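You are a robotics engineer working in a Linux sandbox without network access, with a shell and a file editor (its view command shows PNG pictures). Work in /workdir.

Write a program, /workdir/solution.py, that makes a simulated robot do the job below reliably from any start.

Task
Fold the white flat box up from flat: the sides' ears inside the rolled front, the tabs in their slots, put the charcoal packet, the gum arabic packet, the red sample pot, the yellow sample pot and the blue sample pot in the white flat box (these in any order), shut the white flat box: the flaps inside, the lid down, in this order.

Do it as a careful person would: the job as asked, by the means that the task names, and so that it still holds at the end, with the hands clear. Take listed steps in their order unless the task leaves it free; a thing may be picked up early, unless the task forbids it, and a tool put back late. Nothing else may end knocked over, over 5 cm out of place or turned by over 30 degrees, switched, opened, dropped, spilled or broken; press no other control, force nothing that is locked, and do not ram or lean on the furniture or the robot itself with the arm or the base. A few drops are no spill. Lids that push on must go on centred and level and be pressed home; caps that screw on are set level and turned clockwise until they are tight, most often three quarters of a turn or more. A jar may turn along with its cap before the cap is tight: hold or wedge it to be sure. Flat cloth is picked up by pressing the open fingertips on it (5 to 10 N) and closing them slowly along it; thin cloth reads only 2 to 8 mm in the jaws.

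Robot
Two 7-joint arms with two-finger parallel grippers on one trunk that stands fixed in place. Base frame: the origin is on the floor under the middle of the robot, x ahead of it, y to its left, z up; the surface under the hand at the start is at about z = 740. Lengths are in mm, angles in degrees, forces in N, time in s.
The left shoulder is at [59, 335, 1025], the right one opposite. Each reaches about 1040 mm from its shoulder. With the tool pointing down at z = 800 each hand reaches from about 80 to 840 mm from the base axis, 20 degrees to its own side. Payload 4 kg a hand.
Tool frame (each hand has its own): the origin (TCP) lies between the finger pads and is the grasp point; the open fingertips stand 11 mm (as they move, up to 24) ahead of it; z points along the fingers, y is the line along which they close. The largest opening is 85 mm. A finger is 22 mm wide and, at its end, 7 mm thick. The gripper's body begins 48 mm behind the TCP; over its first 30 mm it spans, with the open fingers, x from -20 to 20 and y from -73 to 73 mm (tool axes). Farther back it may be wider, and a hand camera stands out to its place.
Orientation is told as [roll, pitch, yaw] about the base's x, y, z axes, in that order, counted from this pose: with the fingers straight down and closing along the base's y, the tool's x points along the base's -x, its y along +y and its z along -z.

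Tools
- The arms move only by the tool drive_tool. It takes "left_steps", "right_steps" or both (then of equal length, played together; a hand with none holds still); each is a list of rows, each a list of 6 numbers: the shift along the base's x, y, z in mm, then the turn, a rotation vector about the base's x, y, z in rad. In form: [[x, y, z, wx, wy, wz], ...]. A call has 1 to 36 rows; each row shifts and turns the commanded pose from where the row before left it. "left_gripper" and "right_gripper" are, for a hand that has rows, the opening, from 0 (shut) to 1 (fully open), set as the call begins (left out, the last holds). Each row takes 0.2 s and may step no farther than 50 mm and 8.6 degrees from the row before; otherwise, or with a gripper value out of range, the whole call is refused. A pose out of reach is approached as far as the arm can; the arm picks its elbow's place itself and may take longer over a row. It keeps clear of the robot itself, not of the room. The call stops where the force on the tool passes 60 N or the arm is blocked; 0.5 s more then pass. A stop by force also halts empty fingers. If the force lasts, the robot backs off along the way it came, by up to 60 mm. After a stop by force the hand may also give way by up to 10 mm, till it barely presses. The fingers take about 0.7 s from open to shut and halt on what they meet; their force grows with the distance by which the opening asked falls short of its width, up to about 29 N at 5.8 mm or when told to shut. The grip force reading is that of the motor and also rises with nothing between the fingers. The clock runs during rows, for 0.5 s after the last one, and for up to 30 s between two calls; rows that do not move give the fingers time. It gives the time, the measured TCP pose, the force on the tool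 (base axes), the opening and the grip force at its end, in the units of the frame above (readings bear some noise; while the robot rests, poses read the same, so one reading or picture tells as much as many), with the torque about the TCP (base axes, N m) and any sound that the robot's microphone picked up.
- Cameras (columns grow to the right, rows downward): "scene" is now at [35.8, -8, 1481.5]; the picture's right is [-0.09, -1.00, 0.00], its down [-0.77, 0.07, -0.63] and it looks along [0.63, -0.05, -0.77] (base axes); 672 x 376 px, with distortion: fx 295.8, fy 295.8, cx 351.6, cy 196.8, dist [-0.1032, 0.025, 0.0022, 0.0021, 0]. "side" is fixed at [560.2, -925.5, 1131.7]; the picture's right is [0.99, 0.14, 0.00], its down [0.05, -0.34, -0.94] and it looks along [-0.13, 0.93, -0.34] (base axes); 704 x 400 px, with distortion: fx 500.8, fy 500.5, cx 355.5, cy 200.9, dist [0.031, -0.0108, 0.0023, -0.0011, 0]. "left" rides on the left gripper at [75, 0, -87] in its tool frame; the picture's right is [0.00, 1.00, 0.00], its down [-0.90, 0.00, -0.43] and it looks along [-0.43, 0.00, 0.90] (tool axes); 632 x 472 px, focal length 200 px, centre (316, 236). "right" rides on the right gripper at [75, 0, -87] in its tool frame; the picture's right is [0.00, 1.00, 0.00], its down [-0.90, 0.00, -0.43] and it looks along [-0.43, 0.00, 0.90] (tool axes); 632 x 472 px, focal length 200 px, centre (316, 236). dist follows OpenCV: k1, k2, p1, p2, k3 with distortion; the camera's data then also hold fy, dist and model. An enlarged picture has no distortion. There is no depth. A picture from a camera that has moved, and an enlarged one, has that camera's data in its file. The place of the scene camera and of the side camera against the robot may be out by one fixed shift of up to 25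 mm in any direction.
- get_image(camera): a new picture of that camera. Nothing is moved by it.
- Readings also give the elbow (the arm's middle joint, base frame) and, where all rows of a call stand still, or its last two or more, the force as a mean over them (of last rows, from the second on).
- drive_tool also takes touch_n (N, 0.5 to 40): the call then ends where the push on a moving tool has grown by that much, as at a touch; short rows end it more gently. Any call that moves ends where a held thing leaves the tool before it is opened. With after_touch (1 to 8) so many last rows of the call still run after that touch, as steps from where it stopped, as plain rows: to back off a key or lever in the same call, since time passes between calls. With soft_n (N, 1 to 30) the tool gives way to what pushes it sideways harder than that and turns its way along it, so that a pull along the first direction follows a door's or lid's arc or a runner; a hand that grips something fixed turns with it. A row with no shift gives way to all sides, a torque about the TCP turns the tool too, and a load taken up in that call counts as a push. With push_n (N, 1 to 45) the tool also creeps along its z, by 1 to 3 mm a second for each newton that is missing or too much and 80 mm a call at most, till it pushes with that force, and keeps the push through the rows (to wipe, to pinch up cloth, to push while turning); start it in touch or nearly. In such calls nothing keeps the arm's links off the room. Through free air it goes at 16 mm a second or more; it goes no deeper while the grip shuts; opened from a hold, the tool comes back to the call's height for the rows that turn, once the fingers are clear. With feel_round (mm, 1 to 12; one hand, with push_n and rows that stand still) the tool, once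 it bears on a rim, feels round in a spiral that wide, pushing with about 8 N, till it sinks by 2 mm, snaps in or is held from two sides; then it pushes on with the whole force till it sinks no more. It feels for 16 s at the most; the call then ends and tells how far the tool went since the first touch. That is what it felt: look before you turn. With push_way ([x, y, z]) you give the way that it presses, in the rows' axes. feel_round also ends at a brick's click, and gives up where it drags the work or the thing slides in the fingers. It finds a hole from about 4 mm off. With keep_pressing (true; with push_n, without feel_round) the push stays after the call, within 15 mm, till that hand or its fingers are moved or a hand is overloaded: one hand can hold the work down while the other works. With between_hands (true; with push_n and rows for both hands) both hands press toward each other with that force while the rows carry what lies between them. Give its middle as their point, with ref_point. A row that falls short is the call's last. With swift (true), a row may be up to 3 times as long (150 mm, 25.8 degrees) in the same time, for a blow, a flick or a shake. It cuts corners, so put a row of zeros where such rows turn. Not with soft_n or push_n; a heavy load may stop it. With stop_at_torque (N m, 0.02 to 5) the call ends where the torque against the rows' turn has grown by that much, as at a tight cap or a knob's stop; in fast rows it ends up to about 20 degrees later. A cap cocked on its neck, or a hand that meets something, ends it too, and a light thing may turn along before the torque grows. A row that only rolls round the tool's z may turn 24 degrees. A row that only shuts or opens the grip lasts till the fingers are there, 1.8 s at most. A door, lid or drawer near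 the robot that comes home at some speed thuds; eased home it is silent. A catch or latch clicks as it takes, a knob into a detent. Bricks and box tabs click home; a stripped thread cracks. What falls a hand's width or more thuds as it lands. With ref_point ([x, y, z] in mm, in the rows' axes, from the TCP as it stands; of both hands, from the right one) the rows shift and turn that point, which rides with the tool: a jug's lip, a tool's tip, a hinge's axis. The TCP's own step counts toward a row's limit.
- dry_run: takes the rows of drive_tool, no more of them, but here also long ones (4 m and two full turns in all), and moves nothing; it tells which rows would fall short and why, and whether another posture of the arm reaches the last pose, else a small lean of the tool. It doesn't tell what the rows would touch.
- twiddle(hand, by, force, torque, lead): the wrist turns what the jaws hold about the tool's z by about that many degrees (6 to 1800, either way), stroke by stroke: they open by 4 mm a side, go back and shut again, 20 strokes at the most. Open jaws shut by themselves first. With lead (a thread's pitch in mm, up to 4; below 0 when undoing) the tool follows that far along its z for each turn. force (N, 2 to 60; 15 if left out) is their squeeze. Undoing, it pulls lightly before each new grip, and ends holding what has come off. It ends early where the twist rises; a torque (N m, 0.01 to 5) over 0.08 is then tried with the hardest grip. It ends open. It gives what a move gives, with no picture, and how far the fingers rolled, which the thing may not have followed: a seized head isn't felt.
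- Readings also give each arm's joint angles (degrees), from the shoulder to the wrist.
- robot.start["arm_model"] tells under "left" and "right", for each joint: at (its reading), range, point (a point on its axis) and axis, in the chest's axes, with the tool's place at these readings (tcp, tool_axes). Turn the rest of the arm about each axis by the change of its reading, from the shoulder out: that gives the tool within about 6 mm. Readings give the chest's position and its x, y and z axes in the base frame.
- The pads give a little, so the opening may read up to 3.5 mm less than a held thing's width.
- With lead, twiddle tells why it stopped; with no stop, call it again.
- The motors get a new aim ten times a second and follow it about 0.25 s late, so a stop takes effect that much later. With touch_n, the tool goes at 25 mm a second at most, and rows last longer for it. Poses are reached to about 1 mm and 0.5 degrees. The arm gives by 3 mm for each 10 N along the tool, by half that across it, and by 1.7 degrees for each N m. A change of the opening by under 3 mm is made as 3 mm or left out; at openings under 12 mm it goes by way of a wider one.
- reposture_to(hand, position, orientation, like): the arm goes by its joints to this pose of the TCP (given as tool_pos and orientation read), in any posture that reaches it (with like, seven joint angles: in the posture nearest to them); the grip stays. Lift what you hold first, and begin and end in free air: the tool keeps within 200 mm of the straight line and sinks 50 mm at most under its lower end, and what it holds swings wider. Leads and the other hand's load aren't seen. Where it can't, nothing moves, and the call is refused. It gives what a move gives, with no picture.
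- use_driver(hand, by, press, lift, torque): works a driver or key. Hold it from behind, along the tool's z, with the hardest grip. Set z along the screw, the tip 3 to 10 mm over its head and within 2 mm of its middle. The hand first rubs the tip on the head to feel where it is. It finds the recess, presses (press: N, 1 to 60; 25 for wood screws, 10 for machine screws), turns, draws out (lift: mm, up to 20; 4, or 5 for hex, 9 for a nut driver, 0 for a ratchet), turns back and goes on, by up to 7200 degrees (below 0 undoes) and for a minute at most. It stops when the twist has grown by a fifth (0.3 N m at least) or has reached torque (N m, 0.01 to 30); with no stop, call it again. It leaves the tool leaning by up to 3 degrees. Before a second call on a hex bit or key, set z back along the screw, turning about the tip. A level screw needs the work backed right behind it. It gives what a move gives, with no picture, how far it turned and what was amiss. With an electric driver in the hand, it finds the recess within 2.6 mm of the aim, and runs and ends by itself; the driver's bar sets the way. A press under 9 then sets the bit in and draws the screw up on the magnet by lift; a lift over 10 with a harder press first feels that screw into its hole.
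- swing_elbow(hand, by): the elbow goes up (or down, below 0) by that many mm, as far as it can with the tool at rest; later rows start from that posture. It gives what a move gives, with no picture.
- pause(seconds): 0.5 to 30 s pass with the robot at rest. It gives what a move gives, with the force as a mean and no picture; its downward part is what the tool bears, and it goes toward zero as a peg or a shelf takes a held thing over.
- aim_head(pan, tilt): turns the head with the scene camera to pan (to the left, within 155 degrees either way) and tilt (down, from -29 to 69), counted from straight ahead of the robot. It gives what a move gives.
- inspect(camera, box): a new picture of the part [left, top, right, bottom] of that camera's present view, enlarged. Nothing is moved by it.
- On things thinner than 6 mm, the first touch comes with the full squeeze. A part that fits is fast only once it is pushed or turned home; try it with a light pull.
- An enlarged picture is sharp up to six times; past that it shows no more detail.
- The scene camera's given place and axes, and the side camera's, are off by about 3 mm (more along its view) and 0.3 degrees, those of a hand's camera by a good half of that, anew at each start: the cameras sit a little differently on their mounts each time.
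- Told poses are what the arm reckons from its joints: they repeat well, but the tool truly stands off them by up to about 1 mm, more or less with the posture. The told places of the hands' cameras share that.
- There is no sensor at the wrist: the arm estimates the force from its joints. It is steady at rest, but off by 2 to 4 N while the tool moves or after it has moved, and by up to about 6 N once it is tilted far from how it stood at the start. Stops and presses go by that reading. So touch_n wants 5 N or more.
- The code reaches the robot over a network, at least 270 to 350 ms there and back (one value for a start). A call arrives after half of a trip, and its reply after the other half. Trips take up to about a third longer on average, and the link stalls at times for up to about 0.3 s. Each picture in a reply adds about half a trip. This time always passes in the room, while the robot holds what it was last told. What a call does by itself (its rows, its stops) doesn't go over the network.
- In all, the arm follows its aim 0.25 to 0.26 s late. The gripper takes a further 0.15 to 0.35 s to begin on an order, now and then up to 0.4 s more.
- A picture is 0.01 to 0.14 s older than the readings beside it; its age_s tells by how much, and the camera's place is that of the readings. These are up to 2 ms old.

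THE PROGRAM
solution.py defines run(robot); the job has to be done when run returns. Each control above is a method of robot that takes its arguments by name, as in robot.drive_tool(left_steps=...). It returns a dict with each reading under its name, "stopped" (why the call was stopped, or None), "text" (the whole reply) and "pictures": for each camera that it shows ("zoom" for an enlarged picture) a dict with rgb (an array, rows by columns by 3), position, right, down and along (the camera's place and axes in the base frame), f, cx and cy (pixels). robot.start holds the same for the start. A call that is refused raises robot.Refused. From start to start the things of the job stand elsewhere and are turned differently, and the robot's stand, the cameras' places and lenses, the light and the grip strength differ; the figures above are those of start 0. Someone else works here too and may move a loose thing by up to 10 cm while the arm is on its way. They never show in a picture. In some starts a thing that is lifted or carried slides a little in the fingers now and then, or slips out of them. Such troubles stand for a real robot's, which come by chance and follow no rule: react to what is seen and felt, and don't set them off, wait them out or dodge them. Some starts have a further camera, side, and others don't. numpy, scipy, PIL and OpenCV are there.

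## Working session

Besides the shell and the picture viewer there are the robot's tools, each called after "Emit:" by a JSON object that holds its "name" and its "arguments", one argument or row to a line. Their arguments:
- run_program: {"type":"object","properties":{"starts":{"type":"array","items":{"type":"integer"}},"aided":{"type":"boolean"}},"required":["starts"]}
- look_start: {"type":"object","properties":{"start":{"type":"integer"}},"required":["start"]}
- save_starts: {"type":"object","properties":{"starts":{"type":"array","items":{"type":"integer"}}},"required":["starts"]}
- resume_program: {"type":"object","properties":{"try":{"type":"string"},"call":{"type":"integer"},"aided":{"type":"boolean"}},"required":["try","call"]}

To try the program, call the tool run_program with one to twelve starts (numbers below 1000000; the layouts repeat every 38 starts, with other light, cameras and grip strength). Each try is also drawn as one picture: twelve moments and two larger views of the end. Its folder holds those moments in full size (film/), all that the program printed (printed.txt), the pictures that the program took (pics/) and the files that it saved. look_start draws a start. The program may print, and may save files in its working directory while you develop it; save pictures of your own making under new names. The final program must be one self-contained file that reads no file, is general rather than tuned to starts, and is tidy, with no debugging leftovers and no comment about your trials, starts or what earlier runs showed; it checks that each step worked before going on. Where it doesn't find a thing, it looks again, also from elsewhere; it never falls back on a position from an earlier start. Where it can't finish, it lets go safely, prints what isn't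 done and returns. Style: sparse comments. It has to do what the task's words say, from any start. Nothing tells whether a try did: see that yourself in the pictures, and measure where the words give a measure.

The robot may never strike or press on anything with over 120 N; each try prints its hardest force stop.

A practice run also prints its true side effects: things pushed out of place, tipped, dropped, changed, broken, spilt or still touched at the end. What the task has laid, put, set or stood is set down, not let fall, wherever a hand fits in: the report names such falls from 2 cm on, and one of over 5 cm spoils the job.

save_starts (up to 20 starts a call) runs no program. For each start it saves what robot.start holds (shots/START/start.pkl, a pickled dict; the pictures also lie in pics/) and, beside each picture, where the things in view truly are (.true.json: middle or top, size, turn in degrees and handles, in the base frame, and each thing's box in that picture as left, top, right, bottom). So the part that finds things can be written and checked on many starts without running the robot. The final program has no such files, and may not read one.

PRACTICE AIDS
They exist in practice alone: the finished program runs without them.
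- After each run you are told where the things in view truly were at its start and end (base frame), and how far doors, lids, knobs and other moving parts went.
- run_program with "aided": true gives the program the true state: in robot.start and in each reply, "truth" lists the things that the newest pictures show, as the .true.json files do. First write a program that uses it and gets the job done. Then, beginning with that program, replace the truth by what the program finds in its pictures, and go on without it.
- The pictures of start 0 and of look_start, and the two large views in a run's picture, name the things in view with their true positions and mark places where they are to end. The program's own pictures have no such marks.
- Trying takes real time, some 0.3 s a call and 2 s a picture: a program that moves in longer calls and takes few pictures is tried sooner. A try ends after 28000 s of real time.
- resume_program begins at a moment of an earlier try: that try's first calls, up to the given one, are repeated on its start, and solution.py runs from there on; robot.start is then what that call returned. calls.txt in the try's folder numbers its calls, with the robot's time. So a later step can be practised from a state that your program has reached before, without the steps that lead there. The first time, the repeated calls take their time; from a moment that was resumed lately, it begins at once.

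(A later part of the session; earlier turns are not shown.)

View /tmp/slip98.png

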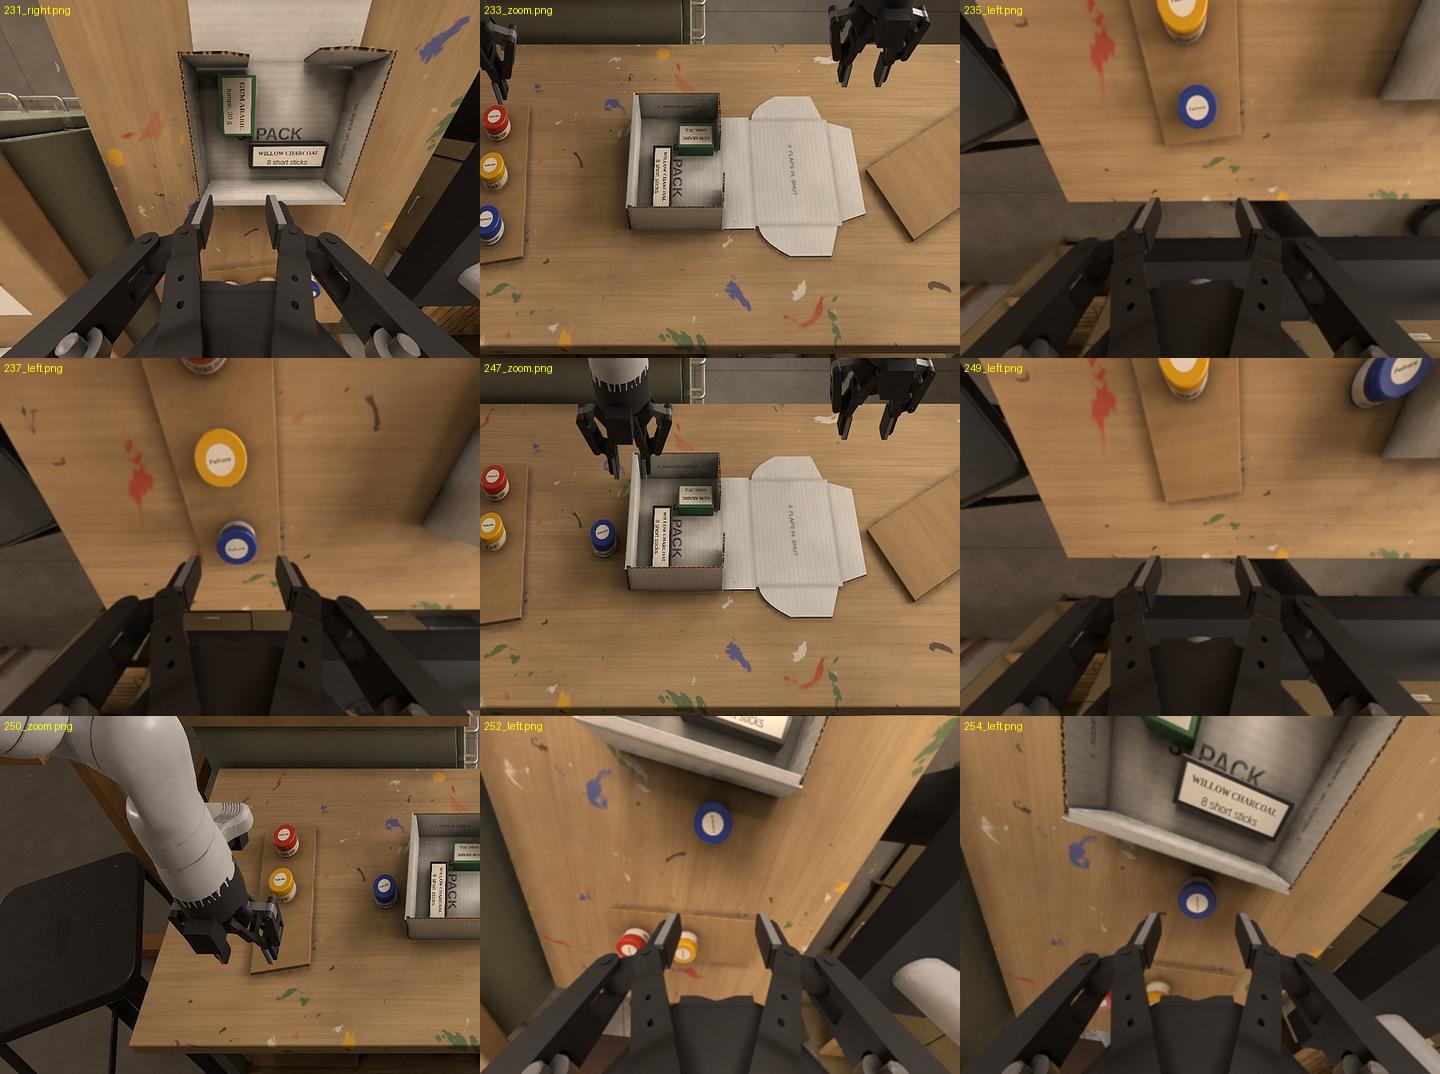

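Emit:
{"name": "run_program", "arguments": {
  "starts": [99,100,101,102,103,104,105,106,107,108,109,110]
}}

```text
start 99: the program ran to its end; ended at 660 s after 329 calls; force stops 0; side effects: none; picture: runs/081_start99/film.png
truly, at the start (base frame, mm): white flat box middle [610.0, 30.0, 741.0], turned -159.0 degrees; charcoal packet middle [626.0, -380.0, 757.0], turned -51.0 degrees; white flat box inside top [610.0, 28.0, 743.0], turned -159.0 degrees; gum arabic packet middle [544.0, -445.0, 758.0], turned -51.0 degrees; sample pot middle [616.0, 331.0, 763.0], turned -144.0 degrees; sample pot middle [568.0, 395.0, 763.0], turned -144.0 degrees; sample pot middle [521.0, 459.0, 763.0], turned -144.0 degrees; white flat box right lid wing middle [585.0, -196.0, 741.0], turned to 0.0 degrees (shut 90.0, open 0.0); white flat box right back ear middle [539.0, -106.0, 741.0], turned to 0.0 degrees (shut 90.0, open 0.0); jar board middle [568.0, 395.0, 744.0], turned -144.0 degrees; white flat box inner wall middle [552.0, 179.0, 741.0], turned to -0.0 degrees (shut 90.0, open 0.0); white flat box right side middle [503.0, -11.0, 741.0], turned to 0.0 degrees (shut 90.0, open 0.0); white flat box lid middle [681.0, -156.0, 741.0], turned to 0.0 degrees (shut 90.0, open 0.0); white flat box wall top middle [562.0, 152.0, 741.0], turned to -0.0 degrees (shut 90.0, open 0.0); white flat box back wall middle [646.0, -66.0, 741.0], turned to -0.0 degrees (shut 90.0, open 0.0); white flat box front wall middle [573.0, 125.0, 741.0], turned to -0.0 degrees (shut 90.0, open 0.0)
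truly, at the end (base frame, mm): white flat box middle [553.0, 50.0, 741.0], turned -176.0 degrees; charcoal packet middle [526.0, 74.0, 752.0], turned 3.0 degrees; white flat box inside top [553.0, 48.0, 743.0], turned -176.0 degrees; gum arabic packet middle [598.0, 21.0, 753.0], turned -86.0 degrees; sample pot middle [547.0, 23.0, 758.0], turned -140.0 degrees; sample pot middle [606.0, 77.0, 758.0], turned -147.0 degrees; sample pot middle [500.0, 20.0, 758.0], turned -156.0 degrees; white flat box wall top middle [548.0, 123.0, 792.0], turned to 94.0 degrees (shut 90.0, open 0.0); jar board middle [568.0, 395.0, 744.0], turned -144.0 degrees; white flat box front wall middle [548.0, 126.0, 767.0], turned to 89.5 degrees (shut 90.0, open 0.0); white flat box inner wall middle [548.0, 119.0, 767.0], turned to 85.2 degrees (shut 90.0, open 0.0); white flat box lid flap middle [549.0, 116.0, 765.0], turned to 88.9 degrees (shut 90.0, open 0.0); white flat box right front ear middle [488.0, 119.0, 767.0], turned to 89.6 degrees (shut 90.0, open 0.0); white flat box left front ear middle [608.0, 127.0, 767.0], turned to 89.6 degrees (shut 90.0, open 0.0); white flat box back wall middle [558.0, -27.0, 767.0], turned to 90.5 degrees (shut 90.0, open 0.0); white flat box lid middle [553.0, 45.0, 789.0], turned to 92.2 degrees (shut 90.0, open 0.0)
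truly, parts that move: white flat box right lid wing turns from 90 (shut) to 0 (open) degrees: 0 at the start, 0 to 101.7 on the way, 87.9 at the end; white flat box right back ear turns from 90 (shut) to 0 (open) degrees: 0 at the start, -64.4 to 160.8 on the way, 87.3 at the end; white flat box inner wall turns from 90 (shut) to 0 (open) degrees: -0 at the start, -1.2 to 108.6 on the way, 85.2 at the end; white flat box right side turns from 90 (shut) to 0 (open) degrees: 0 at the start, 0 to 157.7 on the way, 89.7 at the end; white flat box lid turns from 90 (shut) to 0 (open) degrees: 0 at the start, -0.6 to 92.2 on the way, 92.2 at the end; white flat box wall top turns from 90 (shut) to 0 (open) degrees: -0 at the start, -0 to 120.7 on the way, 94 at the end; white flat box back wall turns from 90 (shut) to 0 (open) degrees: -0 at the start, -2.4 to 90.5 on the way, 90.5 at the end; white flat box front wall turns from 90 (shut) to 0 (open) degrees: -0 at the start, -0 to 91.2 on the way, 89.5 at the end
The box is folded, packed and shut.

start 100: the program ran to its end; ended at 651 s after 335 calls; force stops 0; side effects: none; picture: runs/081_start100/film.png
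truly, at the start (base frame, mm): white flat box middle [591.0, 29.0, 741.0], turned -174.0 degrees; charcoal packet middle [629.0, -349.0, 757.0], turned -82.0 degrees; white flat box inside top [592.0, 28.0, 743.0], turned -174.0 degrees; gum arabic packet middle [525.0, -363.0, 758.0], turned -82.0 degrees; sample pot middle [693.0, 343.0, 763.0], turned -92.0 degrees; sample pot middle [613.0, 346.0, 763.0], turned -92.0 degrees; sample pot middle [533.0, 349.0, 763.0], turned -92.0 degrees; white flat box inner wall middle [574.0, 188.0, 741.0], turned to -0.0 degrees (shut 90.0, open 0.0); white flat box wall top middle [577.0, 160.0, 741.0], turned to -0.0 degrees (shut 90.0, open 0.0); white flat box right front ear middle [467.0, 119.0, 741.0], turned to -0.0 degrees (shut 90.0, open 0.0); white flat box right back ear middle [488.0, -84.0, 741.0], turned to 0.0 degrees (shut 90.0, open 0.0); jar board middle [613.0, 346.0, 744.0], turned -92.0 degrees; white flat box right lid wing middle [510.0, -183.0, 741.0], turned to 0.0 degrees (shut 90.0, open 0.0); white flat box front wall middle [580.0, 131.0, 741.0], turned to -0.0 degrees (shut 90.0, open 0.0); white flat box right side middle [477.0, 17.0, 741.0], turned to 0.0 degrees (shut 90.0, open 0.0); white flat box lid middle [613.0, -169.0, 741.0], turned to 0.0 degrees (shut 90.0, open 0.0)
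truly, at the end (base frame, mm): white flat box middle [574.0, 65.0, 741.0], turned 180.0 degrees; charcoal packet middle [548.0, 90.0, 752.0], turned 0.0 degrees; white flat box inside top [574.0, 63.0, 743.0], turned 180.0 degrees; gum arabic packet middle [617.0, 33.0, 753.0], turned -91.0 degrees; sample pot middle [567.0, 39.0, 758.0], turned -94.0 degrees; sample pot middle [628.0, 90.0, 758.0], turned -94.0 degrees; sample pot middle [518.0, 40.0, 758.0], turned -94.0 degrees; jar board middle [613.0, 346.0, 744.0], turned -92.0 degrees; white flat box wall top middle [574.0, 138.0, 792.0], turned to 93.6 degrees (shut 90.0, open 0.0); white flat box front wall middle [574.0, 141.0, 767.0], turned to 89.5 degrees (shut 90.0, open 0.0); white flat box inner wall middle [574.0, 134.0, 767.0], turned to 85.6 degrees (shut 90.0, open 0.0); white flat box lid flap middle [574.0, 130.0, 765.0], turned to 91.2 degrees (shut 90.0, open 0.0); white flat box right front ear middle [514.0, 139.0, 767.0], turned to 89.6 degrees (shut 90.0, open 0.0); white flat box left front ear middle [634.0, 138.0, 767.0], turned to 89.6 degrees (shut 90.0, open 0.0); white flat box back wall middle [573.0, -12.0, 767.0], turned to 90.5 degrees (shut 90.0, open 0.0); white flat box lid middle [574.0, 60.0, 789.0], turned to 92.2 degrees (shut 90.0, open 0.0)
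truly, parts that move: white flat box inner wall turns from 90 (shut) to 0 (open) degrees: -0 at the start, -1.3 to 109 on the way, 85.6 at the end; white flat box wall top turns from 90 (shut) to 0 (open) degrees: -0 at the start, -0.1 to 118.9 on the way, 93.6 at the end; white flat box right front ear turns from 90 (shut) to 0 (open) degrees: -0 at the start, -47.7 to 158.8 on the way, 89.6 at the end; white flat box right back ear turns from 90 (shut) to 0 (open) degrees: 0 at the start, -47.7 to 159.2 on the way, 86.2 at the end; white flat box right lid wing turns from 90 (shut) to 0 (open) degrees: 0 at the start, 0 to 102.2 on the way, 87.9 at the end; white flat box front wall turns from 90 (shut) to 0 (open) degrees: -0 at the start, -0 to 90.8 on the way, 89.5 at the end; white flat box right side turns from 90 (shut) to 0 (open) degrees: 0 at the start, 0 to 152.1 on the way, 89.7 at the end; white flat box lid turns from 90 (shut) to 0 (open) degrees: 0 at the start, -1.5 to 92.2 on the way, 92.2 at the end
The box is folded, packed and shut.

start 101: the program ran to its end; ended at 656 s after 334 calls; force stops 0; side effects: none; picture: runs/081_start101/film.png
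truly, at the start (base frame, mm): white flat box middle [558.0, -58.0, 741.0], turned 154.0 degrees; charcoal packet middle [608.0, -454.0, 757.0], turned -82.0 degrees; white flat box inside top [557.0, -59.0, 743.0], turned 154.0 degrees; gum arabic packet middle [504.0, -469.0, 758.0], turned -82.0 degrees; sample pot middle [622.0, 235.0, 763.0], turned -133.0 degrees; sample pot middle [563.0, 289.0, 763.0], turned -133.0 degrees; sample pot middle [504.0, 343.0, 763.0], turned -133.0 degrees; white flat box right front ear middle [499.0, 84.0, 741.0], turned to -0.0 degrees (shut 90.0, open 0.0); white flat box inner wall middle [627.0, 86.0, 741.0], turned to -0.0 degrees (shut 90.0, open 0.0); white flat box wall top middle [615.0, 60.0, 741.0], turned to -0.0 degrees (shut 90.0, open 0.0); white flat box front wall middle [602.0, 34.0, 741.0], turned to -0.0 degrees (shut 90.0, open 0.0); jar board middle [563.0, 289.0, 744.0], turned -133.0 degrees; white flat box right lid wing middle [376.0, -195.0, 741.0], turned to 0.0 degrees (shut 90.0, open 0.0); white flat box right side middle [454.0, -8.0, 741.0], turned to 0.0 degrees (shut 90.0, open 0.0); white flat box right back ear middle [410.0, -100.0, 741.0], turned to 0.0 degrees (shut 90.0, open 0.0); white flat box lid middle [471.0, -237.0, 741.0], turned to 0.0 degrees (shut 90.0, open 0.0)
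truly, at the end (base frame, mm): white flat box middle [521.0, -37.0, 741.0], turned -175.0 degrees; charcoal packet middle [495.0, -13.0, 752.0], turned 5.0 degrees; white flat box inside top [521.0, -39.0, 743.0], turned -175.0 degrees; gum arabic packet middle [567.0, -65.0, 753.0], turned -86.0 degrees; sample pot middle [517.0, -64.0, 758.0], turned -117.0 degrees; sample pot middle [573.0, -8.0, 758.0], turned -131.0 degrees; sample pot middle [468.0, -67.0, 758.0], turned -131.0 degrees; jar board middle [563.0, 289.0, 744.0], turned -133.0 degrees; white flat box wall top middle [515.0, 36.0, 792.0], turned to 90.7 degrees (shut 90.0, open 0.0); white flat box front wall middle [515.0, 40.0, 767.0], turned to 89.4 degrees (shut 90.0, open 0.0); white flat box inner wall middle [515.0, 32.0, 767.0], turned to 88.5 degrees (shut 90.0, open 0.0); white flat box lid flap middle [516.0, 28.0, 765.0], turned to 90.9 degrees (shut 90.0, open 0.0); white flat box right front ear middle [455.0, 31.0, 767.0], turned to 89.6 degrees (shut 90.0, open 0.0); white flat box left front ear middle [575.0, 41.0, 767.0], turned to 89.6 degrees (shut 90.0, open 0.0); white flat box back wall middle [527.0, -113.0, 767.0], turned to 90.5 degrees (shut 90.0, open 0.0); white flat box lid middle [521.0, -42.0, 789.0], turned to 92.2 degrees (shut 90.0, open 0.0)
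truly, parts that move: white flat box right front ear turns from 90 (shut) to 0 (open) degrees: -0 at the start, -75 to 158.4 on the way, 89.6 at the end; white flat box inner wall turns from 90 (shut) to 0 (open) degrees: -0 at the start, -1.3 to 122.1 on the way, 88.5 at the end; white flat box wall top turns from 90 (shut) to 0 (open) degrees: -0 at the start, -0 to 95 on the way, 90.7 at the end; white flat box front wall turns from 90 (shut) to 0 (open) degrees: -0 at the start, -0 to 90.6 on the way, 89.4 at the end; white flat box right lid wing turns from 90 (shut) to 0 (open) degrees: 0 at the start, 0 to 102.4 on the way, 87.9 at the end; white flat box right side turns from 90 (shut) to 0 (open) degrees: 0 at the start, 0 to 160.3 on the way, 89.6 at the end; white flat box right back ear turns from 90 (shut) to 0 (open) degrees: 0 at the start, -74.9 to 159.2 on the way, 87.5 at the end; white flat box lid turns from 90 (shut) to 0 (open) degrees: 0 at the start, -0.8 to 92.2 on the way, 92.2 at the end
put the yellow sample pot in the box: it slipped out of the fingers
The box is folded, packed and shut.

start 102: the program ran to its end; ended at 687 s after 338 calls; force stops 0; side effects: none; picture: runs/081_start102/film.png
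truly, at the start (base frame, mm): white flat box middle [659.0, 89.0, 741.0], turned -169.0 degrees; charcoal packet middle [689.0, -302.0, 757.0], turned -96.0 degrees; white flat box inside top [660.0, 87.0, 743.0], turned -169.0 degrees; gum arabic packet middle [584.0, -292.0, 758.0], turned -96.0 degrees; sample pot middle [747.0, 416.0, 763.0], turned -88.0 degrees; sample pot middle [667.0, 413.0, 763.0], turned -88.0 degrees; sample pot middle [587.0, 410.0, 763.0], turned -88.0 degrees; jar board middle [667.0, 413.0, 744.0], turned -88.0 degrees; white flat box inner wall middle [630.0, 245.0, 741.0], turned to -0.0 degrees (shut 90.0, open 0.0); white flat box wall top middle [635.0, 217.0, 741.0], turned to -0.0 degrees (shut 90.0, open 0.0); white flat box right front ear middle [528.0, 168.0, 741.0], turned to -0.0 degrees (shut 90.0, open 0.0); white flat box front wall middle [640.0, 189.0, 741.0], turned to -0.0 degrees (shut 90.0, open 0.0); white flat box right back ear middle [566.0, -33.0, 741.0], turned to 0.0 degrees (shut 90.0, open 0.0); white flat box right lid wing middle [594.0, -130.0, 741.0], turned to 0.0 degrees (shut 90.0, open 0.0); white flat box right side middle [547.0, 67.0, 741.0], turned to 0.0 degrees (shut 90.0, open 0.0); white flat box left front ear middle [753.0, 210.0, 741.0], turned to -0.0 degrees (shut 90.0, open 0.0)
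truly, at the end (base frame, mm): white flat box middle [563.0, 95.0, 741.0], turned -167.0 degrees; charcoal packet middle [533.0, 113.0, 752.0], turned 13.0 degrees; white flat box inside top [563.0, 93.0, 743.0], turned -167.0 degrees; gum arabic packet middle [612.0, 73.0, 753.0], turned -77.0 degrees; sample pot middle [562.0, 68.0, 758.0], turned -82.0 degrees; sample pot middle [609.0, 130.0, 758.0], turned -82.0 degrees; sample pot middle [515.0, 56.0, 758.0], turned -83.0 degrees; white flat box wall top middle [546.0, 166.0, 792.0], turned to 94.5 degrees (shut 90.0, open 0.0); white flat box front wall middle [545.0, 169.0, 767.0], turned to 89.5 degrees (shut 90.0, open 0.0); white flat box inner wall middle [547.0, 163.0, 767.0], turned to 84.7 degrees (shut 90.0, open 0.0); white flat box lid flap middle [547.0, 159.0, 765.0], turned to 88.9 degrees (shut 90.0, open 0.0); white flat box right front ear middle [488.0, 152.0, 767.0], turned to 89.6 degrees (shut 90.0, open 0.0); white flat box left front ear middle [604.0, 180.0, 767.0], turned to 89.6 degrees (shut 90.0, open 0.0); jar board middle [667.0, 413.0, 744.0], turned -88.0 degrees; white flat box back wall middle [580.0, 20.0, 767.0], turned to 90.5 degrees (shut 90.0, open 0.0); white flat box lid middle [564.0, 90.0, 789.0], turned to 92.2 degrees (shut 90.0, open 0.0)
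truly, parts that move: white flat box inner wall turns from 90 (shut) to 0 (open) degrees: -0 at the start, -1.3 to 109.1 on the way, 84.7 at the end; white flat box wall top turns from 90 (shut) to 0 (open) degrees: -0 at the start, -0 to 122.8 on the way, 94.5 at the end; white flat box right front ear turns from 90 (shut) to 0 (open) degrees: -0 at the start, -62.2 to 158.4 on the way, 89.6 at the end; white flat box front wall turns from 90 (shut) to 0 (open) degrees: -0 at the start, -0 to 91.3 on the way, 89.5 at the end; white flat box right back ear turns from 90 (shut) to 0 (open) degrees: 0 at the start, -62.1 to 158.7 on the way, 86.3 at the end; white flat box right lid wing turns from 90 (shut) to 0 (open) degrees: 0 at the start, 0 to 101.5 on the way, 87.9 at the end; white flat box right side turns from 90 (shut) to 0 (open) degrees: 0 at the start, 0 to 157 on the way, 89.8 at the end; white flat box left front ear turns from 90 (shut) to 0 (open) degrees: -0 at the start, -32.3 to 159.3 on the way, 89.6 at the end
The box is folded, packed and shut.

start 103: the program ran to its end; ended at 700 s after 347 calls; force stops 0; side effects: none; picture: runs/081_start103/film.png
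truly, at the start (base frame, mm): white flat box middle [650.0, 121.0, 741.0], turned -176.0 degrees; charcoal packet middle [730.0, -342.0, 757.0], turned -107.0 degrees; white flat box inside top [650.0, 119.0, 743.0], turned -176.0 degrees; gum arabic packet middle [630.0, -311.0, 758.0], turned -107.0 degrees; sample pot middle [682.0, 438.0, 763.0], turned -90.0 degrees; sample pot middle [602.0, 438.0, 763.0], turned -90.0 degrees; sample pot middle [522.0, 438.0, 763.0], turned -90.0 degrees; white flat box right lid wing middle [560.0, -88.0, 741.0], turned to 0.0 degrees (shut 90.0, open 0.0); white flat box right back ear middle [543.0, 11.0, 741.0], turned to 0.0 degrees (shut 90.0, open 0.0); white flat box lid middle [664.0, -78.0, 741.0], turned to 0.0 degrees (shut 90.0, open 0.0); white flat box back wall middle [657.0, 19.0, 741.0], turned to -0.0 degrees (shut 90.0, open 0.0); white flat box lid flap middle [670.0, -170.0, 741.0], turned to 0.0 degrees (shut 90.0, open 0.0); white flat box right side middle [535.0, 113.0, 741.0], turned to 0.0 degrees (shut 90.0, open 0.0); white flat box left lid wing middle [768.0, -73.0, 741.0], turned to 0.0 degrees (shut 90.0, open 0.0); white flat box right front ear middle [528.0, 215.0, 741.0], turned to -0.0 degrees (shut 90.0, open 0.0); white flat box left back ear middle [771.0, 28.0, 741.0], turned to 0.0 degrees (shut 90.0, open 0.0)
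truly, at the end (base frame, mm): white flat box middle [545.0, 113.0, 741.0], turned -174.0 degrees; charcoal packet middle [516.0, 135.0, 752.0], turned 7.0 degrees; white flat box inside top [545.0, 112.0, 743.0], turned -174.0 degrees; gum arabic packet middle [591.0, 88.0, 753.0], turned 96.0 degrees; sample pot middle [541.0, 87.0, 758.0], turned -93.0 degrees; sample pot middle [597.0, 144.0, 758.0], turned -95.0 degrees; sample pot middle [493.0, 82.0, 758.0], turned -97.0 degrees; white flat box wall top middle [537.0, 186.0, 792.0], turned to 92.8 degrees (shut 90.0, open 0.0); jar board middle [602.0, 438.0, 744.0], turned -90.0 degrees; white flat box front wall middle [536.0, 190.0, 767.0], turned to 89.5 degrees (shut 90.0, open 0.0); white flat box inner wall middle [537.0, 183.0, 767.0], turned to 86.4 degrees (shut 90.0, open 0.0); white flat box lid flap middle [538.0, 178.0, 765.0], turned to 90.8 degrees (shut 90.0, open 0.0); white flat box right front ear middle [477.0, 180.0, 767.0], turned to 89.6 degrees (shut 90.0, open 0.0); white flat box left front ear middle [596.0, 193.0, 767.0], turned to 89.6 degrees (shut 90.0, open 0.0); white flat box back wall middle [554.0, 37.0, 767.0], turned to 90.5 degrees (shut 90.0, open 0.0); white flat box lid middle [545.0, 109.0, 789.0], turned to 92.2 degrees (shut 90.0, open 0.0)
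truly, parts that move: white flat box right lid wing turns from 90 (shut) to 0 (open) degrees: 0 at the start, 0 to 101.5 on the way, 87.9 at the end; white flat box right back ear turns from 90 (shut) to 0 (open) degrees: 0 at the start, -53.3 to 159.6 on the way, 86.6 at the end; white flat box lid turns from 90 (shut) to 0 (open) degrees: 0 at the start, -2.6 to 92.2 on the way, 92.2 at the end; white flat box back wall turns from 90 (shut) to 0 (open) degrees: -0 at the start, -2.2 to 90.5 on the way, 90.5 at the end; white flat box lid flap turns from 90 (shut) to 0 (open) degrees: 0 at the start, 0 to 171.9 on the way, 90.8 at the end; white flat box right side turns from 90 (shut) to 0 (open) degrees: 0 at the start, 0 to 154 on the way, 89.6 at the end; white flat box left lid wing turns from 90 (shut) to 0 (open) degrees: 0 at the start, 0 to 172 on the way, 91.7 at the end; white flat box right front ear turns from 90 (shut) to 0 (open) degrees: -0 at the start, -53.4 to 160 on the way, 89.6 at the end
The box is folded, packed and shut.

start 104: the program ran to its end; ended at 721 s after 353 calls; force stops 0; side effects: none; picture: runs/081_start104/film.png
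truly, at the start (base frame, mm): white flat box middle [657.0, 121.0, 741.0], turned 167.0 degrees; charcoal packet middle [671.0, -266.0, 757.0], turned -93.0 degrees; white flat box inside top [657.0, 120.0, 743.0], turned 167.0 degrees; gum arabic packet middle [567.0, -261.0, 758.0], turned -93.0 degrees; sample pot middle [758.0, 478.0, 763.0], turned -82.0 degrees; sample pot middle [678.0, 467.0, 763.0], turned -82.0 degrees; sample pot middle [599.0, 456.0, 763.0], turned -82.0 degrees; white flat box right lid wing middle [511.0, -54.0, 741.0], turned to 0.0 degrees (shut 90.0, open 0.0); white flat box right back ear middle [523.0, 47.0, 741.0], turned to 0.0 degrees (shut 90.0, open 0.0); white flat box lid flap middle [593.0, -163.0, 741.0], turned to 0.0 degrees (shut 90.0, open 0.0); white flat box lid middle [613.0, -73.0, 741.0], turned to 0.0 degrees (shut 90.0, open 0.0); white flat box right front ear middle [568.0, 246.0, 741.0], turned to -0.0 degrees (shut 90.0, open 0.0); jar board middle [678.0, 467.0, 744.0], turned -82.0 degrees; white flat box back wall middle [635.0, 21.0, 741.0], turned to -0.0 degrees (shut 90.0, open 0.0); goods board middle [616.0, -263.0, 744.0], turned -93.0 degrees; white flat box inner wall middle [692.0, 277.0, 741.0], turned to -0.0 degrees (shut 90.0, open 0.0)
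truly, at the end (base frame, mm): white flat box middle [553.0, 128.0, 741.0], turned -179.0 degrees; charcoal packet middle [527.0, 153.0, 752.0], turned 2.0 degrees; white flat box inside top [553.0, 127.0, 743.0], turned -179.0 degrees; gum arabic packet middle [597.0, 97.0, 753.0], turned -89.0 degrees; sample pot middle [549.0, 102.0, 758.0], turned -92.0 degrees; sample pot middle [610.0, 153.0, 758.0], turned -93.0 degrees; sample pot middle [499.0, 101.0, 758.0], turned -94.0 degrees; white flat box wall top middle [551.0, 202.0, 792.0], turned to 93.6 degrees (shut 90.0, open 0.0); white flat box front wall middle [551.0, 205.0, 767.0], turned to 89.5 degrees (shut 90.0, open 0.0); white flat box inner wall middle [551.0, 198.0, 767.0], turned to 85.6 degrees (shut 90.0, open 0.0); white flat box lid flap middle [551.0, 194.0, 765.0], turned to 89.9 degrees (shut 90.0, open 0.0); white flat box right front ear middle [491.0, 200.0, 767.0], turned to 89.6 degrees (shut 90.0, open 0.0); white flat box left front ear middle [611.0, 203.0, 767.0], turned to 89.6 degrees (shut 90.0, open 0.0); jar board middle [678.0, 467.0, 744.0], turned -82.0 degrees; white flat box back wall middle [554.0, 52.0, 767.0], turned to 90.5 degrees (shut 90.0, open 0.0); white flat box lid middle [553.0, 124.0, 789.0], turned to 92.2 degrees (shut 90.0, open 0.0)
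truly, parts that move: white flat box right lid wing turns from 90 (shut) to 0 (open) degrees: 0 at the start, 0 to 103.1 on the way, 87.9 at the end; white flat box right back ear turns from 90 (shut) to 0 (open) degrees: 0 at the start, -56.2 to 159.3 on the way, 88 at the end; white flat box lid flap turns from 90 (shut) to 0 (open) degrees: 0 at the start, 0 to 169.5 on the way, 89.9 at the end; white flat box lid turns from 90 (shut) to 0 (open) degrees: 0 at the start, -2.6 to 92.2 on the way, 92.2 at the end; white flat box right front ear turns from 90 (shut) to 0 (open) degrees: -0 at the start, -56.2 to 158.9 on the way, 89.6 at the end; white flat box back wall turns from 90 (shut) to 0 (open) degrees: -0 at the start, -2.4 to 90.5 on the way, 90.5 at the end; white flat box inner wall turns from 90 (shut) to 0 (open) degrees: -0 at the start, -1.5 to 108.9 on the way, 85.6 at the end; white flat box right side turns from 90 (shut) to 0 (open) degrees: 0 at the start, 0 to 154.7 on the way, 89.9 at the end
The box is folded, packed and shut.

start 105: the program ran to its end; ended at 654 s after 329 calls; force stops 0; side effects: none; picture: runs/081_start105/film.png
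truly, at the start (base frame, mm): white flat box middle [602.0, -37.0, 741.0], turned -151.0 degrees; charcoal packet middle [623.0, -420.0, 757.0], turned -102.0 degrees; white flat box inside top [603.0, -39.0, 743.0], turned -151.0 degrees; gum arabic packet middle [520.0, -397.0, 758.0], turned -102.0 degrees; sample pot middle [718.0, 297.0, 763.0], turned -82.0 degrees; sample pot middle [639.0, 286.0, 763.0], turned -82.0 degrees; sample pot middle [560.0, 275.0, 763.0], turned -82.0 degrees; white flat box inner wall middle [524.0, 102.0, 741.0], turned to -0.0 degrees (shut 90.0, open 0.0); white flat box wall top middle [538.0, 77.0, 741.0], turned to -0.0 degrees (shut 90.0, open 0.0); white flat box front wall middle [552.0, 52.0, 741.0], turned to -0.0 degrees (shut 90.0, open 0.0); white flat box left front ear middle [651.0, 108.0, 741.0], turned to -0.0 degrees (shut 90.0, open 0.0); jar board middle [639.0, 286.0, 744.0], turned -82.0 degrees; white flat box right front ear middle [452.0, -4.0, 741.0], turned to -0.0 degrees (shut 90.0, open 0.0); white flat box right back ear middle [552.0, -182.0, 741.0], turned to 0.0 degrees (shut 90.0, open 0.0); white flat box right lid wing middle [610.0, -265.0, 741.0], turned to 0.0 degrees (shut 90.0, open 0.0); goods board middle [569.0, -408.0, 744.0], turned -102.0 degrees
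truly, at the end (base frame, mm): white flat box middle [569.0, 17.0, 741.0], turned 180.0 degrees; charcoal packet middle [542.0, 41.0, 752.0], turned 0.0 degrees; white flat box inside top [569.0, 15.0, 743.0], turned 180.0 degrees; gum arabic packet middle [612.0, -14.0, 753.0], turned -90.0 degrees; sample pot middle [564.0, -9.0, 758.0], turned -79.0 degrees; sample pot middle [625.0, 41.0, 758.0], turned -77.0 degrees; sample pot middle [515.0, -9.0, 758.0], turned -76.0 degrees; jar board middle [639.0, 286.0, 744.0], turned -82.0 degrees; white flat box wall top middle [569.0, 91.0, 792.0], turned to 93.6 degrees (shut 90.0, open 0.0); white flat box front wall middle [569.0, 94.0, 767.0], turned to 89.5 degrees (shut 90.0, open 0.0); white flat box inner wall middle [569.0, 87.0, 767.0], turned to 85.6 degrees (shut 90.0, open 0.0); white flat box right front ear middle [509.0, 91.0, 767.0], turned to 89.6 degrees (shut 90.0, open 0.0); white flat box lid flap middle [569.0, 82.0, 765.0], turned to 91.1 degrees (shut 90.0, open 0.0); white flat box left front ear middle [629.0, 90.0, 767.0], turned to 89.6 degrees (shut 90.0, open 0.0); white flat box back wall middle [569.0, -59.0, 767.0], turned to 90.5 degrees (shut 90.0, open 0.0); white flat box lid middle [569.0, 13.0, 789.0], turned to 92.2 degrees (shut 90.0, open 0.0)
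truly, parts that move: white flat box inner wall turns from 90 (shut) to 0 (open) degrees: -0 at the start, -1.3 to 107.9 on the way, 85.6 at the end; white flat box wall top turns from 90 (shut) to 0 (open) degrees: -0 at the start, -0 to 119.9 on the way, 93.6 at the end; white flat box front wall turns from 90 (shut) to 0 (open) degrees: -0 at the start, -0.1 to 91.4 on the way, 89.5 at the end; white flat box left front ear turns from 90 (shut) to 0 (open) degrees: -0 at the start, -49.2 to 158.9 on the way, 89.6 at the end; white flat box right front ear turns from 90 (shut) to 0 (open) degrees: -0 at the start, -37.4 to 158.7 on the way, 89.6 at the end; white flat box right back ear turns from 90 (shut) to 0 (open) degrees: 0 at the start, -37.3 to 160.3 on the way, 86.6 at the end; white flat box right lid wing turns from 90 (shut) to 0 (open) degrees: 0 at the start, 0 to 100.7 on the way, 87.9 at the end; white flat box right side turns from 90 (shut) to 0 (open) degrees: 0 at the start, 0 to 150.2 on the way, 89.6 at the end
The box is folded, packed and shut.

start 106: the program ran to its end; ended at 703 s after 352 calls; force stops 0; side effects: none; picture: runs/081_start106/film.png
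truly, at the start (base frame, mm): white flat box middle [666.0, 120.0, 741.0], turned 176.0 degrees; charcoal packet middle [677.0, -263.0, 757.0], turned -94.0 degrees; white flat box inside top [666.0, 118.0, 743.0], turned 176.0 degrees; gum arabic packet middle [572.0, -255.0, 758.0], turned -94.0 degrees; sample pot middle [710.0, 490.0, 763.0], turned -72.0 degrees; sample pot middle [634.0, 465.0, 763.0], turned -72.0 degrees; sample pot middle [558.0, 439.0, 763.0], turned -72.0 degrees; jar board middle [634.0, 465.0, 744.0], turned -72.0 degrees; white flat box right front ear middle [560.0, 230.0, 741.0], turned to -0.0 degrees (shut 90.0, open 0.0); white flat box inner wall middle [678.0, 279.0, 741.0], turned to -0.0 degrees (shut 90.0, open 0.0); white flat box wall top middle [676.0, 251.0, 741.0], turned to -0.0 degrees (shut 90.0, open 0.0); white flat box front wall middle [674.0, 222.0, 741.0], turned to -0.0 degrees (shut 90.0, open 0.0); white flat box right lid wing middle [548.0, -75.0, 741.0], turned to 0.0 degrees (shut 90.0, open 0.0); white flat box right back ear middle [545.0, 27.0, 741.0], turned to 0.0 degrees (shut 90.0, open 0.0); white flat box right side middle [552.0, 128.0, 741.0], turned to 0.0 degrees (shut 90.0, open 0.0); white flat box lid middle [652.0, -79.0, 741.0], turned to 0.0 degrees (shut 90.0, open 0.0)
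truly, at the end (base frame, mm): white flat box middle [546.0, 130.0, 741.0], turned -179.0 degrees; charcoal packet middle [520.0, 156.0, 752.0], turned 1.0 degrees; white flat box inside top [546.0, 128.0, 743.0], turned -179.0 degrees; gum arabic packet middle [590.0, 101.0, 753.0], turned -89.0 degrees; sample pot middle [541.0, 105.0, 758.0], turned -85.0 degrees; sample pot middle [601.0, 157.0, 758.0], turned -84.0 degrees; sample pot middle [492.0, 103.0, 758.0], turned -82.0 degrees; white flat box wall top middle [544.0, 203.0, 792.0], turned to 92.4 degrees (shut 90.0, open 0.0); white flat box front wall middle [544.0, 207.0, 767.0], turned to 89.4 degrees (shut 90.0, open 0.0); white flat box inner wall middle [544.0, 200.0, 767.0], turned to 86.8 degrees (shut 90.0, open 0.0); white flat box lid flap middle [544.0, 196.0, 765.0], turned to 88.3 degrees (shut 90.0, open 0.0); jar board middle [634.0, 465.0, 744.0], turned -72.0 degrees; white flat box right front ear middle [484.0, 202.0, 767.0], turned to 89.6 degrees (shut 90.0, open 0.0); white flat box left front ear middle [604.0, 205.0, 767.0], turned to 89.6 degrees (shut 90.0, open 0.0); white flat box back wall middle [548.0, 54.0, 767.0], turned to 90.5 degrees (shut 90.0, open 0.0); white flat box lid middle [546.0, 125.0, 789.0], turned to 92.2 degrees (shut 90.0, open 0.0)
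truly, parts that move: white flat box right front ear turns from 90 (shut) to 0 (open) degrees: -0 at the start, -45.6 to 159 on the way, 89.6 at the end; white flat box inner wall turns from 90 (shut) to 0 (open) degrees: -0 at the start, -1.4 to 107.9 on the way, 86.8 at the end; white flat box wall top turns from 90 (shut) to 0 (open) degrees: -0 at the start, -0 to 115.2 on the way, 92.4 at the end; white flat box front wall turns from 90 (shut) to 0 (open) degrees: -0 at the start, -0 to 90.9 on the way, 89.4 at the end; white flat box right lid wing turns from 90 (shut) to 0 (open) degrees: 0 at the start, 0 to 102.2 on the way, 87.9 at the end; white flat box right back ear turns from 90 (shut) to 0 (open) degrees: 0 at the start, -45.5 to 159.5 on the way, 86.3 at the end; white flat box right side turns from 90 (shut) to 0 (open) degrees: 0 at the start, 0 to 152.4 on the way, 89.6 at the end; white flat box lid turns from 90 (shut) to 0 (open) degrees: 0 at the start, -1.1 to 92.2 on the way, 92.2 at the end
The box is folded, packed and shut.

start 107: the program ran to its end; ended at 695 s after 364 calls; force stops 0; side effects: none; picture: runs/081_start107/film.png
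truly, at the start (base frame, mm): white flat box middle [594.0, 141.0, 741.0], turned -162.0 degrees; charcoal packet middle [667.0, -247.0, 757.0], turned -87.0 degrees; white flat box inside top [595.0, 139.0, 743.0], turned -162.0 degrees; gum arabic packet middle [562.0, -253.0, 758.0], turned -87.0 degrees; sample pot middle [690.0, 490.0, 763.0], turned -92.0 degrees; sample pot middle [610.0, 493.0, 763.0], turned -92.0 degrees; sample pot middle [530.0, 496.0, 763.0], turned -92.0 degrees; white flat box inner wall middle [545.0, 293.0, 741.0], turned to -0.0 degrees (shut 90.0, open 0.0); jar board middle [610.0, 493.0, 744.0], turned -92.0 degrees; white flat box wall top middle [554.0, 266.0, 741.0], turned to -0.0 degrees (shut 90.0, open 0.0); white flat box front wall middle [563.0, 238.0, 741.0], turned to -0.0 degrees (shut 90.0, open 0.0); white flat box right back ear middle [517.0, 9.0, 741.0], turned to 0.0 degrees (shut 90.0, open 0.0); white flat box right front ear middle [454.0, 203.0, 741.0], turned to -0.0 degrees (shut 90.0, open 0.0); white flat box right side middle [485.0, 106.0, 741.0], turned to 0.0 degrees (shut 90.0, open 0.0); white flat box left front ear middle [672.0, 274.0, 741.0], turned to -0.0 degrees (shut 90.0, open 0.0); white flat box right lid wing middle [557.0, -84.0, 741.0], turned to 0.0 degrees (shut 90.0, open 0.0)
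truly, at the end (base frame, mm): white flat box middle [507.0, 153.0, 741.0], turned -164.0 degrees; charcoal packet middle [478.0, 169.0, 752.0], turned 16.0 degrees; white flat box inside top [508.0, 151.0, 743.0], turned -164.0 degrees; gum arabic packet middle [560.0, 133.0, 753.0], turned -75.0 degrees; sample pot middle [510.0, 126.0, 758.0], turned -87.0 degrees; sample pot middle [555.0, 191.0, 758.0], turned -91.0 degrees; sample pot middle [461.0, 113.0, 758.0], turned -95.0 degrees; white flat box wall top middle [487.0, 223.0, 792.0], turned to 91.5 degrees (shut 90.0, open 0.0); white flat box front wall middle [487.0, 227.0, 767.0], turned to 89.4 degrees (shut 90.0, open 0.0); white flat box inner wall middle [488.0, 220.0, 767.0], turned to 87.7 degrees (shut 90.0, open 0.0); white flat box lid flap middle [490.0, 216.0, 765.0], turned to 89.7 degrees (shut 90.0, open 0.0); white flat box right front ear middle [430.0, 207.0, 767.0], turned to 89.6 degrees (shut 90.0, open 0.0); white flat box left front ear middle [545.0, 239.0, 767.0], turned to 89.6 degrees (shut 90.0, open 0.0); white flat box back wall middle [528.0, 79.0, 767.0], turned to 90.5 degrees (shut 90.0, open 0.0); jar board middle [610.0, 493.0, 744.0], turned -92.0 degrees; white flat box lid middle [509.0, 148.0, 789.0], turned to 92.2 degrees (shut 90.0, open 0.0)
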